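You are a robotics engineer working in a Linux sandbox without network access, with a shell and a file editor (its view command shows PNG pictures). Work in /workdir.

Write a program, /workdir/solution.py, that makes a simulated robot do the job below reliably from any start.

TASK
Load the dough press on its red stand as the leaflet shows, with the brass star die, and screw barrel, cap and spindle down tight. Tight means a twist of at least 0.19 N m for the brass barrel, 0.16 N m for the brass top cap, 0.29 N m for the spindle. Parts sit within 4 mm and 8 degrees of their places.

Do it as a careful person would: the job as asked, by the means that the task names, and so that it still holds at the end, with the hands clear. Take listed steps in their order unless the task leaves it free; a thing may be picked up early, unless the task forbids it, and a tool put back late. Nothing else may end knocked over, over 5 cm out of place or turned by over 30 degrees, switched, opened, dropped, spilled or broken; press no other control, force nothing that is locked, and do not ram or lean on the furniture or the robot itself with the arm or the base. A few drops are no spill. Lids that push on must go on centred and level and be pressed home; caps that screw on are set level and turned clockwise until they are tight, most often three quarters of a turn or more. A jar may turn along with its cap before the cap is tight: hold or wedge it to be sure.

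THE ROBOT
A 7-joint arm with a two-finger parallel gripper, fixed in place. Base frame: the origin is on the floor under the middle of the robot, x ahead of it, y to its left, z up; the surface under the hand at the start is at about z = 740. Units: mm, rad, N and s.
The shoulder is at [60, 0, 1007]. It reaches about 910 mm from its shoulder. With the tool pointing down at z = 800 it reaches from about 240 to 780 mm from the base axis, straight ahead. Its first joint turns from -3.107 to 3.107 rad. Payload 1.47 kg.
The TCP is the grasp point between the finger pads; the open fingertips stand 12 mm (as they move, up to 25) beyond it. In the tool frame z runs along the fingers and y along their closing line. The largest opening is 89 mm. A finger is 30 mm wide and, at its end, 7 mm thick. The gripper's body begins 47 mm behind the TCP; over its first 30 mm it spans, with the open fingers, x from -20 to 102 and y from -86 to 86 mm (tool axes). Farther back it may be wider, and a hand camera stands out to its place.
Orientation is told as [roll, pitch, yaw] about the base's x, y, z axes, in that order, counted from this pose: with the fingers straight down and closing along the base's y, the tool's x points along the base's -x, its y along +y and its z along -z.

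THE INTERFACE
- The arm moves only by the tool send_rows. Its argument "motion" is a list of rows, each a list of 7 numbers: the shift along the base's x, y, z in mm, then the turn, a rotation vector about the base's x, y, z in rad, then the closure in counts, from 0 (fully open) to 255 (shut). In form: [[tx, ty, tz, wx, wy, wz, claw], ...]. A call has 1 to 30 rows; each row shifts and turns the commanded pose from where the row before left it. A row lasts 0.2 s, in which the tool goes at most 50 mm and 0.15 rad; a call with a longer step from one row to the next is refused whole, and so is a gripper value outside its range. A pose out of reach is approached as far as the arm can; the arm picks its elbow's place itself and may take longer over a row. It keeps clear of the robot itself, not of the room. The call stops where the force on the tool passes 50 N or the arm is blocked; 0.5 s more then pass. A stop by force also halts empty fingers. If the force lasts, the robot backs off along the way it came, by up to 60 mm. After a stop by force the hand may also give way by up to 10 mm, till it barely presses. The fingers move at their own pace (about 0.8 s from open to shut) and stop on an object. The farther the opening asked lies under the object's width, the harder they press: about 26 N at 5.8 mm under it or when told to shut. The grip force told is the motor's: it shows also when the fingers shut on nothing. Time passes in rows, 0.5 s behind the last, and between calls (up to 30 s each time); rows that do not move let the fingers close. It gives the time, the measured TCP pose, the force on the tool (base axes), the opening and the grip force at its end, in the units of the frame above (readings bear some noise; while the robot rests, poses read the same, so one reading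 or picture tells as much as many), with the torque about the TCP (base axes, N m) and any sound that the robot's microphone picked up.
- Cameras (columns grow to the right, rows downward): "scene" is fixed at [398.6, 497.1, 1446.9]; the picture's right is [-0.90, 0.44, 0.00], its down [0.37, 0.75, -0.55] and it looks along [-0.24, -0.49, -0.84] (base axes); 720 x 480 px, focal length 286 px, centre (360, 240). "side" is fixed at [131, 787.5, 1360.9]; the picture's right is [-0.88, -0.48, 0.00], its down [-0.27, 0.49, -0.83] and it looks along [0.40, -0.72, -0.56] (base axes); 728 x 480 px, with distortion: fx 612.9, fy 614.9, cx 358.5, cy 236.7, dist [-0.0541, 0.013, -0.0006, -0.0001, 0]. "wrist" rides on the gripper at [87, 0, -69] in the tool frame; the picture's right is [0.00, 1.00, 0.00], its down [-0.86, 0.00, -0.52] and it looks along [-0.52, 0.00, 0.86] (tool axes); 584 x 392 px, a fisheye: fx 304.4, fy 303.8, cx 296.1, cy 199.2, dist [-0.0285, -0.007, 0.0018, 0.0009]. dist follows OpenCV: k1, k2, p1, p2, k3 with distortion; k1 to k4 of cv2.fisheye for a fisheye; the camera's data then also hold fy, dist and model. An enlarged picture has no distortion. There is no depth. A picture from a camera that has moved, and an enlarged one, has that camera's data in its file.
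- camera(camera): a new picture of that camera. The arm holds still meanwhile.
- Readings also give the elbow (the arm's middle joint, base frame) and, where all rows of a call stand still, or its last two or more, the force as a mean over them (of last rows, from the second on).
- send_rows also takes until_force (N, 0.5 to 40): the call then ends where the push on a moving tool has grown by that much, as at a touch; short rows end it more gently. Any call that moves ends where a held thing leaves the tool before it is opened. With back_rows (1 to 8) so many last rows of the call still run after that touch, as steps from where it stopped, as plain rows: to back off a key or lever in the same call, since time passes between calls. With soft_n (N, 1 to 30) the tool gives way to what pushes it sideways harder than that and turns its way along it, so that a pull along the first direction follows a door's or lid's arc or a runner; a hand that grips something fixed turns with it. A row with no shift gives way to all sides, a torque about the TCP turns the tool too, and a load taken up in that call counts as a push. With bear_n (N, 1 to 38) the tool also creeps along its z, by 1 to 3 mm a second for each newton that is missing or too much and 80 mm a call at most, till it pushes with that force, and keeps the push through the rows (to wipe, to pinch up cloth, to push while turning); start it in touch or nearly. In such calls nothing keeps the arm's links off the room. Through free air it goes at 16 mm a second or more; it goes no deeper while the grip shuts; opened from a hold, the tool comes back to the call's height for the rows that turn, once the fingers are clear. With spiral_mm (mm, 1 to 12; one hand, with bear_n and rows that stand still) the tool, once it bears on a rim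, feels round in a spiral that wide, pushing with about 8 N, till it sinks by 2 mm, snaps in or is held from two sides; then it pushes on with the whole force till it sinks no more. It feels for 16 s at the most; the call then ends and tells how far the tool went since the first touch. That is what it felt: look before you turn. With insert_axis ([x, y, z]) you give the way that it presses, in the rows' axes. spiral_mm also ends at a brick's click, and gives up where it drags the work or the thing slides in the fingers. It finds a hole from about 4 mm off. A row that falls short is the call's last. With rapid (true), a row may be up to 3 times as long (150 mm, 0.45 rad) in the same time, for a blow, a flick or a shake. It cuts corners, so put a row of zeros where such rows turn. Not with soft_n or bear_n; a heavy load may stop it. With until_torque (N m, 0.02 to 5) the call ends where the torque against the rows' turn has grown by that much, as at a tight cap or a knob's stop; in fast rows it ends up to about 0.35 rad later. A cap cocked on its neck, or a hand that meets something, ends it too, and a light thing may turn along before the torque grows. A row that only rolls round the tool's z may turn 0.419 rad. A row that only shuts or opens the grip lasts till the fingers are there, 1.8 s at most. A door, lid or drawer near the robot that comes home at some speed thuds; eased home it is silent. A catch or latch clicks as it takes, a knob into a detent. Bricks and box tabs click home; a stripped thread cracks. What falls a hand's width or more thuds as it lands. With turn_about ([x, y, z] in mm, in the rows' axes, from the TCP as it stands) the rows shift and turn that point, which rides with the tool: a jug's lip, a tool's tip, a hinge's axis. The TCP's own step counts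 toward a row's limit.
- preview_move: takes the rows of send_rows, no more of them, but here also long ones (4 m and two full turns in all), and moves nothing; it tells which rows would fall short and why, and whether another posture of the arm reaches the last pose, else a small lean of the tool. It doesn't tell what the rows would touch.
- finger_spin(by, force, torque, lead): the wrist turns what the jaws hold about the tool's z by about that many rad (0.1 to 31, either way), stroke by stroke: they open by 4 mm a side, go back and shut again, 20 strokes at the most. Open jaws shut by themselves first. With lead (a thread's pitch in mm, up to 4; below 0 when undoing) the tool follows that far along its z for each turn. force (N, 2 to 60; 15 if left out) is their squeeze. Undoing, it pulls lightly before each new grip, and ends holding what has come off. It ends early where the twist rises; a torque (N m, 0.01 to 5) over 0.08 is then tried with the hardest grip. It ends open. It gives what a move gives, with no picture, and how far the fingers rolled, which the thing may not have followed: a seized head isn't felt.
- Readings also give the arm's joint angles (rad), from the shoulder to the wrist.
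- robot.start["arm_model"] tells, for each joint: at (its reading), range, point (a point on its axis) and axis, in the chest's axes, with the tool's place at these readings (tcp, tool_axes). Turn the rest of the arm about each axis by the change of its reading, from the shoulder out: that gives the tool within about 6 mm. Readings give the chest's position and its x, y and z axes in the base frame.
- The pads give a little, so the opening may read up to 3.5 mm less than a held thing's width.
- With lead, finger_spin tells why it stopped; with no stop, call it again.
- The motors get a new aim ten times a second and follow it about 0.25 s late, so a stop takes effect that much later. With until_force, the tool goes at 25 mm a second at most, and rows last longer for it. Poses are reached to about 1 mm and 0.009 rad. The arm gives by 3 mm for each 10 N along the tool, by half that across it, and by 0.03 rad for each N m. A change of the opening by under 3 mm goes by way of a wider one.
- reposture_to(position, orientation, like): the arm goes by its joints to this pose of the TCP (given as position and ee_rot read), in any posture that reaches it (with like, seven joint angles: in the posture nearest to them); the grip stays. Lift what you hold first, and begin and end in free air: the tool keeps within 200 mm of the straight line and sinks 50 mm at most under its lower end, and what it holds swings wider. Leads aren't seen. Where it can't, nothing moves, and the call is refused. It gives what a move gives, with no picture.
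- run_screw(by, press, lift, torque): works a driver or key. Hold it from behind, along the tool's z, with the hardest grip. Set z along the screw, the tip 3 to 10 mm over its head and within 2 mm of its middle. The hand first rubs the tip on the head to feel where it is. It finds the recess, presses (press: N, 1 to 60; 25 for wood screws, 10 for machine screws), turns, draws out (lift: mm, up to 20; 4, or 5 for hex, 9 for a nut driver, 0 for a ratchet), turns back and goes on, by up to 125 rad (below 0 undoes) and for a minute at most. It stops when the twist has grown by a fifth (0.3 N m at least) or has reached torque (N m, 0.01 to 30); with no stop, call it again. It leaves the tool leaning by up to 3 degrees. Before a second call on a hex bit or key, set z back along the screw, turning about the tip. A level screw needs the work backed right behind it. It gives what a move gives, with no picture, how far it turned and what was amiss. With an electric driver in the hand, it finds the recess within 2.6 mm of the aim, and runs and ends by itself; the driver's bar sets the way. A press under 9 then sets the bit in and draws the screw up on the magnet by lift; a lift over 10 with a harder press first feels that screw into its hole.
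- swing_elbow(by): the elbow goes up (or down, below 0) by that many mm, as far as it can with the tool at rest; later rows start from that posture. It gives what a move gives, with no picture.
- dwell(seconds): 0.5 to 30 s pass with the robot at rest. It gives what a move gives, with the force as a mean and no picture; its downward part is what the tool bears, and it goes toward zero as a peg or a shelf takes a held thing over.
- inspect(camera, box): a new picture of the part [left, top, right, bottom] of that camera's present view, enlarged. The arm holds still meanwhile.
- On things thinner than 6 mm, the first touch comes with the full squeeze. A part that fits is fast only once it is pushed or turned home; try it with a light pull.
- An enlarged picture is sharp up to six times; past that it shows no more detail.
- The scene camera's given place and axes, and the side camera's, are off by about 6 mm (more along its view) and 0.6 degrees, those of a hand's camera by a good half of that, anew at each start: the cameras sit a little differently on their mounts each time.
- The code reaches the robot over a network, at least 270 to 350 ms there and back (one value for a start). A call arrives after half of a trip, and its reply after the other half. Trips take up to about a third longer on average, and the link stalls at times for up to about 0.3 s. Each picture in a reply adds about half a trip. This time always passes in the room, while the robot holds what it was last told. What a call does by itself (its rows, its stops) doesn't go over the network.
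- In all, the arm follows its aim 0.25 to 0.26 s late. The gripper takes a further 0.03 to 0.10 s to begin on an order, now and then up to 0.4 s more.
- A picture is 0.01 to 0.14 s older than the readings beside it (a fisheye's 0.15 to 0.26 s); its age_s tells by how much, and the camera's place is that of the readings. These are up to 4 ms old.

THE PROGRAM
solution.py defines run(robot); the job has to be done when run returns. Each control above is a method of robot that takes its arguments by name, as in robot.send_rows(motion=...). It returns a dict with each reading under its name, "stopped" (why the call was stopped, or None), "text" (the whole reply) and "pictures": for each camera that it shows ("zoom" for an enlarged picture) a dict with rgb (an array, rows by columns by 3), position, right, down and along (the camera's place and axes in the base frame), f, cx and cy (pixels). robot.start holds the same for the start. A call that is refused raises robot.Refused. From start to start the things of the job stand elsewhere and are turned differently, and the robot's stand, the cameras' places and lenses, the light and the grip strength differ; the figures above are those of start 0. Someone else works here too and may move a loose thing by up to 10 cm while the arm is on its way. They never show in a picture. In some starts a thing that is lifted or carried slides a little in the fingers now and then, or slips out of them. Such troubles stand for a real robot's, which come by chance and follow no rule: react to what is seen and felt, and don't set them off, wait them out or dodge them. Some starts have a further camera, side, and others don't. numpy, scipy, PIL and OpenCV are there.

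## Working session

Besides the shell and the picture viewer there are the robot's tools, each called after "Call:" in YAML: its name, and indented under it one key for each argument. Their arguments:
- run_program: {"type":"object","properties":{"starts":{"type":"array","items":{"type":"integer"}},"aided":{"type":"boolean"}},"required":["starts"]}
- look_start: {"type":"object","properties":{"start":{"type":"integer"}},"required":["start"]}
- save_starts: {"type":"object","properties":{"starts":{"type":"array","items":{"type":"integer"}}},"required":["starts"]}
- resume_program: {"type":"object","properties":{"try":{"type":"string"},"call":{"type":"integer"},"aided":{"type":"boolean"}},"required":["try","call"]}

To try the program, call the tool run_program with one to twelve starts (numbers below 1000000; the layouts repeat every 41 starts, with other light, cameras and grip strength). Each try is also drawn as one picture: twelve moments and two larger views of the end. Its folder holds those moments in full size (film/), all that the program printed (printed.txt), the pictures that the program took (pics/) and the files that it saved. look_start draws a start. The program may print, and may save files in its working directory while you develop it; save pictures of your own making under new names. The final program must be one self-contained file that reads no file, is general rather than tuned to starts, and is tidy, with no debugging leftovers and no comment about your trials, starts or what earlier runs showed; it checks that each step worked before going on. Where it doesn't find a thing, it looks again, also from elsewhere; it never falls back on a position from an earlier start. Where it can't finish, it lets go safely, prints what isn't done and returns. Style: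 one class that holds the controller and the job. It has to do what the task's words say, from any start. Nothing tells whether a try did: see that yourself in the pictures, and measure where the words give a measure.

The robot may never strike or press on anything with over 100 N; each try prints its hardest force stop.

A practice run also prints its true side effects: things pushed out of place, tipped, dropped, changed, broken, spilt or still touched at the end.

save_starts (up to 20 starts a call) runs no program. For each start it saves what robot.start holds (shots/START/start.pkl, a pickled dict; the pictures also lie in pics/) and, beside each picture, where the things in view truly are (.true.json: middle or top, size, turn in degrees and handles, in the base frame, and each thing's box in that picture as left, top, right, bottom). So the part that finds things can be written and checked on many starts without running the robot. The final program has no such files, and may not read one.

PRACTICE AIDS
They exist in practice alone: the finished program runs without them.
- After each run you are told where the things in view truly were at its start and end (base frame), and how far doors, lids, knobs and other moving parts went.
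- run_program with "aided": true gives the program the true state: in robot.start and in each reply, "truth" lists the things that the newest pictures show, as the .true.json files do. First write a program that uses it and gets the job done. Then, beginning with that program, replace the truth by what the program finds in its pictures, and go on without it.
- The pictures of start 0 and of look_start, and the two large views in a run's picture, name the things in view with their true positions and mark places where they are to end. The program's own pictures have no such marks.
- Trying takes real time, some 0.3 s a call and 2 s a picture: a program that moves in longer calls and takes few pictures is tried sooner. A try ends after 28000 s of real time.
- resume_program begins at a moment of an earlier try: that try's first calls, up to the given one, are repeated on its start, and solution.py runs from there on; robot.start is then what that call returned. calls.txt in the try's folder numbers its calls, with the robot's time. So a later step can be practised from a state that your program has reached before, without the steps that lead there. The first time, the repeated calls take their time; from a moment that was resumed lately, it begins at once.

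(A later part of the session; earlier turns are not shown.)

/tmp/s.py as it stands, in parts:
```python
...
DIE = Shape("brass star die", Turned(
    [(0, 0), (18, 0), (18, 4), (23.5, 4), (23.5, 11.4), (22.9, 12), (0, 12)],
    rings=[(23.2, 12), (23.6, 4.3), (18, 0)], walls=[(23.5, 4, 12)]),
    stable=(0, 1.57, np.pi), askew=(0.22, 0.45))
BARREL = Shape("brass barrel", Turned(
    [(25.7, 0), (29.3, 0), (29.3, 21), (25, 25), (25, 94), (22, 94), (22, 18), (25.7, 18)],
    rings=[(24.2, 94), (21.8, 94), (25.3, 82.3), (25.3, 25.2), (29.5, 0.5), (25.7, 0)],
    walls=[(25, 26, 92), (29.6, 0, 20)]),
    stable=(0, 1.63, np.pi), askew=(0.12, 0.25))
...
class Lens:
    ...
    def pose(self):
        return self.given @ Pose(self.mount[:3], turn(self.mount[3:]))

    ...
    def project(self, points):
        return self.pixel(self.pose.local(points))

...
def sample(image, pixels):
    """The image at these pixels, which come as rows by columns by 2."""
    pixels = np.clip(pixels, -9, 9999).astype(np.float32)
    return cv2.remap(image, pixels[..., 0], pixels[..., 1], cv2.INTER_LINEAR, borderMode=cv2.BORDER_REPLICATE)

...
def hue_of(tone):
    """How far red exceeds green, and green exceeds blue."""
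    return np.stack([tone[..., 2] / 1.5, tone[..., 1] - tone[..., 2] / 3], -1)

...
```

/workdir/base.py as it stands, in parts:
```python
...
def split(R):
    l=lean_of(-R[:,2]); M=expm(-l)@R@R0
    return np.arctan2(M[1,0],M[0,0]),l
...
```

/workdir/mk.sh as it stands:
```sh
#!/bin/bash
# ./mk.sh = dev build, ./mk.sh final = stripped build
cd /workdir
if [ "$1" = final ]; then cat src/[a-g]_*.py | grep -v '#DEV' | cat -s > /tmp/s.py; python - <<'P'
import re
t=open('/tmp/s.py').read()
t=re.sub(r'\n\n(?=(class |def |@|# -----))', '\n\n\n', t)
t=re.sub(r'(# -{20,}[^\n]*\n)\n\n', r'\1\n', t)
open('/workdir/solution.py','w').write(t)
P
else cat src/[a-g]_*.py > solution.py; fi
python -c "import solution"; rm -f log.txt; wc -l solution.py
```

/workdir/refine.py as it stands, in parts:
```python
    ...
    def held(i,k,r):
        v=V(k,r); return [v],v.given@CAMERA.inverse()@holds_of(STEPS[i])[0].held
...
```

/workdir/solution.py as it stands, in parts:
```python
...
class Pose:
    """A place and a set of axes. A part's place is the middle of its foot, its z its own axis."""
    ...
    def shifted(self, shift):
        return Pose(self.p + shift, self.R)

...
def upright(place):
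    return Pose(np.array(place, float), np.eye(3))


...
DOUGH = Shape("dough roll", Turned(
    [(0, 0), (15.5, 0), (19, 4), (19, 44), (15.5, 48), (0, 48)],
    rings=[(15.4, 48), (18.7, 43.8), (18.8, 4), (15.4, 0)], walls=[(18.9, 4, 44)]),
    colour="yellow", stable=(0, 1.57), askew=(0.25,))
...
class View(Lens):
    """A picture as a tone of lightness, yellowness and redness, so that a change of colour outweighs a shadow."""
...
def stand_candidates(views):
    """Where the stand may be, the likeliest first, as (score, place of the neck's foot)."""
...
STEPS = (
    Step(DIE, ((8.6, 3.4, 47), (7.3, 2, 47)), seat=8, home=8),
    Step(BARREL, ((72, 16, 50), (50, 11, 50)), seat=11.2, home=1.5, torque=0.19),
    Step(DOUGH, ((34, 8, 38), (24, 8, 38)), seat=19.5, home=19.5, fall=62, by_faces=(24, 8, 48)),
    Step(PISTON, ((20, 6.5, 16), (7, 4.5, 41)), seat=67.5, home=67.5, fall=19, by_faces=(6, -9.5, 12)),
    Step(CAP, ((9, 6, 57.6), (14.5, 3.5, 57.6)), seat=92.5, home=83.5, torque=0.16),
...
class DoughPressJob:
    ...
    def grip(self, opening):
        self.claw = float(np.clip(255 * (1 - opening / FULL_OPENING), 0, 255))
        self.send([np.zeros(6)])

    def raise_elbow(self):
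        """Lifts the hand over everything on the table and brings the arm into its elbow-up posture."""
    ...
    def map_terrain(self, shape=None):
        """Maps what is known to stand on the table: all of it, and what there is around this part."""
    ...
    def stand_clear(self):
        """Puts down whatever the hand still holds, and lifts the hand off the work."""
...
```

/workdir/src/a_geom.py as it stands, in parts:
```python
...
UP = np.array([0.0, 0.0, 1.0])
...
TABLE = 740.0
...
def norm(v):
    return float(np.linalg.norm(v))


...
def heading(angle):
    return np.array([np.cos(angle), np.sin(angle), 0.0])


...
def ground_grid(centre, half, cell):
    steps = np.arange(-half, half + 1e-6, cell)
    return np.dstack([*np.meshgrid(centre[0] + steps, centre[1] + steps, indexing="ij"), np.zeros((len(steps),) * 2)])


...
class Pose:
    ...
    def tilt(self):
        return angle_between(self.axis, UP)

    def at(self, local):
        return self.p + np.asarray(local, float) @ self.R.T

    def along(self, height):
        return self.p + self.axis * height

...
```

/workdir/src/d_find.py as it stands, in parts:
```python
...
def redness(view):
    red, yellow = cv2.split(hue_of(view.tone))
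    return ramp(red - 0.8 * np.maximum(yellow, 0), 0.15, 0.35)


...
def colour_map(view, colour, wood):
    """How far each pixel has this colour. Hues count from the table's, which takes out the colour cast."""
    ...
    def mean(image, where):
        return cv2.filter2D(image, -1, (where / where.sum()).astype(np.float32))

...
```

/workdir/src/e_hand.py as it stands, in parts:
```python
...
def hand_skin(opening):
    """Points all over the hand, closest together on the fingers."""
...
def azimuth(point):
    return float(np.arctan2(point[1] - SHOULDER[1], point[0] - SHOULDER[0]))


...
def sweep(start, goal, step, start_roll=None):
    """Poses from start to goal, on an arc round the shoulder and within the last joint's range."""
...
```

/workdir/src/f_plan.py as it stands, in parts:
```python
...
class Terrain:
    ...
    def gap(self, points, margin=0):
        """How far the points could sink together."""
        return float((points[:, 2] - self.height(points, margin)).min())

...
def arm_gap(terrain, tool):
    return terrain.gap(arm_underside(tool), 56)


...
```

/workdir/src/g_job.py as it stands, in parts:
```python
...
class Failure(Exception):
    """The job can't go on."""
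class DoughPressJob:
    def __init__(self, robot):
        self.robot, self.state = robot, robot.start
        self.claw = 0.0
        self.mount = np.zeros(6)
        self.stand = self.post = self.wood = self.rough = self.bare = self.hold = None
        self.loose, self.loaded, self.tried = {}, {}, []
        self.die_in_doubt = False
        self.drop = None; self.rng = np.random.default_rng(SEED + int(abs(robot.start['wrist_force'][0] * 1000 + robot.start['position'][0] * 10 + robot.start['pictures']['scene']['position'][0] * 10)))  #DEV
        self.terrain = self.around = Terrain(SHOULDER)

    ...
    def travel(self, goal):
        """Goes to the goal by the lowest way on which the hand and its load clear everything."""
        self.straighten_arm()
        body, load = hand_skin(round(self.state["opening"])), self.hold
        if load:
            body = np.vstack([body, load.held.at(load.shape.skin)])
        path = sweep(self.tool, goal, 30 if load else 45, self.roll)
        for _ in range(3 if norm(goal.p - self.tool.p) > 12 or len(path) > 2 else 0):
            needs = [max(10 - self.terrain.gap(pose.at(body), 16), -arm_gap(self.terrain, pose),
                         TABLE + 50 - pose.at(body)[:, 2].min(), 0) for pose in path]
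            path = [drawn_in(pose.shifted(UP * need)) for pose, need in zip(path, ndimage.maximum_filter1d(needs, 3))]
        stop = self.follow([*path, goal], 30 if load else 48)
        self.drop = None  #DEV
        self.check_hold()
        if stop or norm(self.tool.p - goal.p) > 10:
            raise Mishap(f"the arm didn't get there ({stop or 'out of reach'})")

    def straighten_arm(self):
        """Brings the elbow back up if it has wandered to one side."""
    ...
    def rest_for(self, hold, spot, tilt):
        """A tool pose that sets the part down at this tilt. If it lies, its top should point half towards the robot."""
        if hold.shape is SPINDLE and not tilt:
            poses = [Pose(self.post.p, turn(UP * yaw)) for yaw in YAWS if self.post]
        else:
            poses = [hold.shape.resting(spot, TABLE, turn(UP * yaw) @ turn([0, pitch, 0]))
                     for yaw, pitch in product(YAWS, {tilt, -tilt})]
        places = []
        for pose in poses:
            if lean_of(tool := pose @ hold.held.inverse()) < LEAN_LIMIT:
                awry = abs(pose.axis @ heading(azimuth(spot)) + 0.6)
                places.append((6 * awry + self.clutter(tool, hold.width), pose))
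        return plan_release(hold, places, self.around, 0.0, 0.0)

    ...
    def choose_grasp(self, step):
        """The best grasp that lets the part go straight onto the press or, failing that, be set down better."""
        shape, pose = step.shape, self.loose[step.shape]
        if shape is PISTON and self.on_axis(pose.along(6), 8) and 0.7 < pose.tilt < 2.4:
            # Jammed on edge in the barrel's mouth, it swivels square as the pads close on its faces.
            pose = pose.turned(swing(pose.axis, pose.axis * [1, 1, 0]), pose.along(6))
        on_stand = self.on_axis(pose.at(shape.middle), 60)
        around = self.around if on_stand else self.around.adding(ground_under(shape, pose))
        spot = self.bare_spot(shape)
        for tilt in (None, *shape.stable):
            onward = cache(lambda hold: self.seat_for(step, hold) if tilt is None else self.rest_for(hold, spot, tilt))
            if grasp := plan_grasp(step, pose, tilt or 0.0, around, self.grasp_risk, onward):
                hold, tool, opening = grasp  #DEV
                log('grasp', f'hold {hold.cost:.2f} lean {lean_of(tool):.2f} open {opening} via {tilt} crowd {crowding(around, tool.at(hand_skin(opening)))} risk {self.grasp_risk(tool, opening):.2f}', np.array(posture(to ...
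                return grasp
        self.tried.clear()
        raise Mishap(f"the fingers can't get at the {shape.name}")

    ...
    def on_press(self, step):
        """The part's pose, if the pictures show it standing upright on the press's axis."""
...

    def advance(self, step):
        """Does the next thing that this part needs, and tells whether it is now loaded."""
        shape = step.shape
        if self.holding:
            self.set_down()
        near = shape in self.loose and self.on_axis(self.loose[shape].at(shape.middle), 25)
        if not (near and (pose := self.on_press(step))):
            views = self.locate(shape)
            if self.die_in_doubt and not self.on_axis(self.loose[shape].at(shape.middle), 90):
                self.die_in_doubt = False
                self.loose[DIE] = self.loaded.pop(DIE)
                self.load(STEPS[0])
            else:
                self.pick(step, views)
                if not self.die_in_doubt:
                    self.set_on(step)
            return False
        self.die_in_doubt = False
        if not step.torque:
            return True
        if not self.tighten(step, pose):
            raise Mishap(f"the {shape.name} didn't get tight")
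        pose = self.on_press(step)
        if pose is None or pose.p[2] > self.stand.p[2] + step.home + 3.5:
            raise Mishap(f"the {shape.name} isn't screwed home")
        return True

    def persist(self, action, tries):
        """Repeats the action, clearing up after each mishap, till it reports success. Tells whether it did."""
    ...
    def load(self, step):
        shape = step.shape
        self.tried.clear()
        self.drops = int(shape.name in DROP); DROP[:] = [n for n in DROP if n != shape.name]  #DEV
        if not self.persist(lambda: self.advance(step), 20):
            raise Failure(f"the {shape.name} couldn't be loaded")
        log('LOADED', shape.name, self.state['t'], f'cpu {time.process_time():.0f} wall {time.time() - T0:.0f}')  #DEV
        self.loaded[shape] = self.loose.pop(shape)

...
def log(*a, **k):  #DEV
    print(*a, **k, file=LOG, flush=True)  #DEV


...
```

```bash
cd /workdir; python - <<'P'
def sub(f,a,b,n=1):
    t=open(f).read(); assert t.count(a)==n,(f,a,t.count(a)); open(f,'w').write(t.replace(a,b))
g='src/g_job.py'; f='src/f_plan.py'
sub(g,'''        """Goes to the goal by the lowest way on which the hand and its load clear everything."""
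        self.straighten_arm()
        body, load = hand_skin(round(self.state["opening"])), self.hold
        if load:
            body = np.vstack([body, load.held.at(load.shape.skin)])
        path = sweep(self.tool, goal, 30 if load else 45, self.roll)
        for _ in range(3 if norm(goal.p - self.tool.p) > 12 or len(path) > 2 else 0):
            needs = [max(10 - self.terrain.gap(pose.at(body), 16), -arm_gap(self.terrain, pose),
''','''        """Goes to the goal by the lowest way that clears everything, even if the load slides to the fingertips."""
        self.straighten_arm()
        body, load, room = hand_skin(round(self.state["opening"])), self.hold, 10
        if load:
            body, room = np.vstack([body, load.held.at(load.shape.skin)]), min(load.standoff, 55)
        path = sweep(self.tool, goal, 30 if load else 45, self.roll)
        for _ in range(3 if norm(goal.p - self.tool.p) > 12 or len(path) > 2 else 0):
            needs = [max(room - self.terrain.gap(pose.at(body), 16), -arm_gap(self.terrain, pose),
''')
sub(g,"self.loose, self.loaded, self.tried = {}, {}, []","self.loose, self.loaded, self.tried, self.awkward = {}, {}, [], []")
sub(g,'''        """A tool pose that sets the part down at this tilt. If it lies, its top should point half towards the robot."""
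''','''        """A tool pose that sets the part down at this tilt.

        If it lies, its top should point half towards the robot, and not a way that has proved awkward there.
        """
''')
sub(g,'''                awry = abs(pose.axis @ heading(azimuth(spot)) + 0.6)
''','''                awry = abs(pose.axis @ heading(azimuth(spot)) + 0.6) + sum(
                    max(pose.axis @ other.axis, 0) ** 16 for other in self.awkward if norm(other.p - pose.p) < 120)
''')
sub(g,'''                hold, tool, opening = grasp  #DEV
''','''                if tilt:
                    self.awkward.append(pose)
                hold, tool, opening = grasp  #DEV
''')
sub(g,'''        self.tried.clear()
        self.drops = int''','''        self.tried, self.awkward = [], []
        self.drops = int''')
sub(g,"self.persist(lambda: self.advance(step), 20)","self.persist(lambda: self.advance(step), 50)")
sub(g,'''    def advance(self, step):''','''    def die_is_in(self):
        """Whether a look straight down the barrel shows the die, and not the red stand under it."""
        face = self.loaded[DIE].along(DIE.height)
        views = self.views(face, 30, [(0, 210, 0, 0)], TABLE + 185)
        patch = ground_grid(face, 10, 1) + UP * face[2]
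        for view in views: log('die check', f'red {sample(redness(view), view.project(patch)).mean():.2f}', f'gold {sample(colour_map(view, "gold", self.wood), view.project(patch)).mean():.2f}', np.median(sample(hue_of(view.tone), view.project(patch)), axis=(0, 1)), self.wood, np.median(sample(view.rgb, view.project(patch)), axis=(0, 1))); cv2.imwrite('diecheck.png', view.rgb[..., ::-1])  #DEV
        return all(sample(redness(view), view.project(patch)).mean() < 0.5 for view in views)

    def advance(self, step):''')
sub(g,'''        if not (near and (pose := self.on_press(step))):
''','''        pose = near and self.on_press(step)
        if pose and shape is BARREL:
            self.die_in_doubt = not self.die_is_in()
        if not pose or self.die_in_doubt:
''')
sub(g,'''        self.die_in_doubt = False
        if not step.torque:''','''        if not step.torque:''')
P
./mk.sh; cat x_res.py | head -40; sed -n 76,93p runs/048_start519/calls.txt
```

```text
1790 solution.py


class Resumed(DoughPressJob):
    def run(self):
        self.claw = 0.0
        if 'wrist' not in self.robot.start.get('pictures', {}):
            self.robot.start['pictures'] = self.robot.camera(camera='wrist')['pictures']
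        self.grip(88)
        self.raise_elbow()
        self.mount[:] = [-1.50605, 0.98085, -1.64292, -0.00288, -0.00122, -0.00532]
        self.stand = upright([519.91, 320.55, 801.74]); self.post = upright([590, 145, 750])
        self.loaded = {s.shape: upright(self.stand.along(s.home)) for s in STEPS[:5]}
        self.map_terrain()
        self.persist(self.survey, 3)
        self.load(STEPS[5])
        self.stand_clear()


def run(robot):
    np.set_printoptions(suppress=True, precision=2, linewidth=200)
    if 'scene' not in robot.start.get('pictures', {}):
        robot.start.setdefault('pictures', {})['scene'] = {'position': [0, 0, 0]}
    Resumed(robot).run()
76 206.5 s send_rows
77 208.4 s send_rows
78 210.3 s send_rows
79 214.3 s send_rows
80 214.6 s inspect
81 223.2 s send_rows
82 223.5 s inspect
83 226.6 s send_rows
84 228.0 s send_rows
85 229.4 s send_rows
86 234.9 s send_rows
87 236.1 s send_rows
88 237.9 s send_rows
89 242.4 s send_rows
90 242.7 s inspect
91 249.0 s send_rows
92 249.3 s inspect
93 251.6 s send_rows
```

```bash
cd /workdir; python - <<'P' > x_res2.py
import pickle
d=pickle.load(open('runs/048_start519/table_000.pkl','rb'))
print(f'''

class Resumed(DoughPressJob):
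    def run(self):
        if 'wrist' not in self.robot.start.get('pictures', {{}}):
            self.robot.start['pictures'] = self.robot.camera(camera='wrist')['pictures']
        self.grip(70)
        self.raise_elbow()
        self.mount[:] = {d['mount'].tolist()}
        self.stand = Pose(np.array({d['stand'][0].tolist()}), np.array({d['stand'][1].tolist()}))
        self.loaded = {{s.shape: upright(self.stand.along(s.home)) for s in STEPS[:2]}}
        self.map_terrain()
        self.persist(self.survey, 3)
        self.loose[BARREL] = self.loaded.pop(BARREL).shifted(UP * 9)
        for step in STEPS[1:3]:
            self.load(step)
        self.stand_clear()


def run(robot):
    np.set_printoptions(suppress=True, precision=2, linewidth=200)
    if 'scene' not in robot.start.get('pictures', {{}}):
        robot.start.setdefault('pictures', {{}})['scene'] = {{'position': [0, 0, 0]}}
    Resumed(robot).run()''')
P
./mk.sh; cat x_res2.py >> solution.py
```

```text
1790 solution.py
```

Call:
resume_program:
  try: "runs/048_start519"
  call: 88
  aided: true

```text
start 519: the program ran to its end; ended at 746 s after 213 calls; force stops 0; side effects: none; picture: runs/049_start519/film.png
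truly, at the start (base frame, mm): brass star die middle [645.0, 314.0, 753.0], turned 13.0 degrees; dough roll middle [454.0, -269.0, 764.0], turned -89.0 degrees; white piston middle [435.0, 31.0, 753.0], turned 34.0 degrees; brass barrel middle [745.0, 218.0, 787.0], turned -55.0 degrees; brass top cap middle [650.0, -302.0, 752.0], turned -16.0 degrees; spindle middle [716.0, -104.0, 796.0], turned -90.0 degrees; steel saucer middle [565.0, -275.0, 746.0], turned 90.0 degrees
truly, at the end (base frame, mm): brass star die middle [569.0, 69.0, 816.0], turned -21.0 degrees; dough roll middle [572.0, 71.0, 846.0], turned -39.0 degrees; white piston middle [466.0, -107.0, 753.0], turned 68.0 degrees; brass barrel middle [570.0, 70.0, 851.0], turned 45.0 degrees; brass top cap middle [650.0, -302.0, 752.0], turned -16.0 degrees; spindle middle [716.0, -104.0, 796.0], turned -90.0 degrees; die board middle [584.0, 240.0, 745.0], turned -97.0 degrees; steel ribbon die middle [540.0, 288.0, 755.0], turned -97.0 degrees; spindle board middle [671.0, -104.0, 765.0], turned -90.0 degrees; orange laddu middle [540.0, 390.0, 763.0], turned -176.0 degrees; cup of fried rings middle [613.0, 390.0, 760.0], turned -35.0 degrees; cup of fried coils middle [686.0, 390.0, 760.0], turned 106.0 degrees; press leaflet middle [921.0, -23.0, 873.0], turned -93.0 degrees; orange laddu middle [540.0, 463.0, 763.0], turned 137.0 degrees; steel saucer middle [565.0, -275.0, 746.0], turned 90.0 degrees; cup of fried rings middle [613.0, 463.0, 760.0], turned -82.0 degrees
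```

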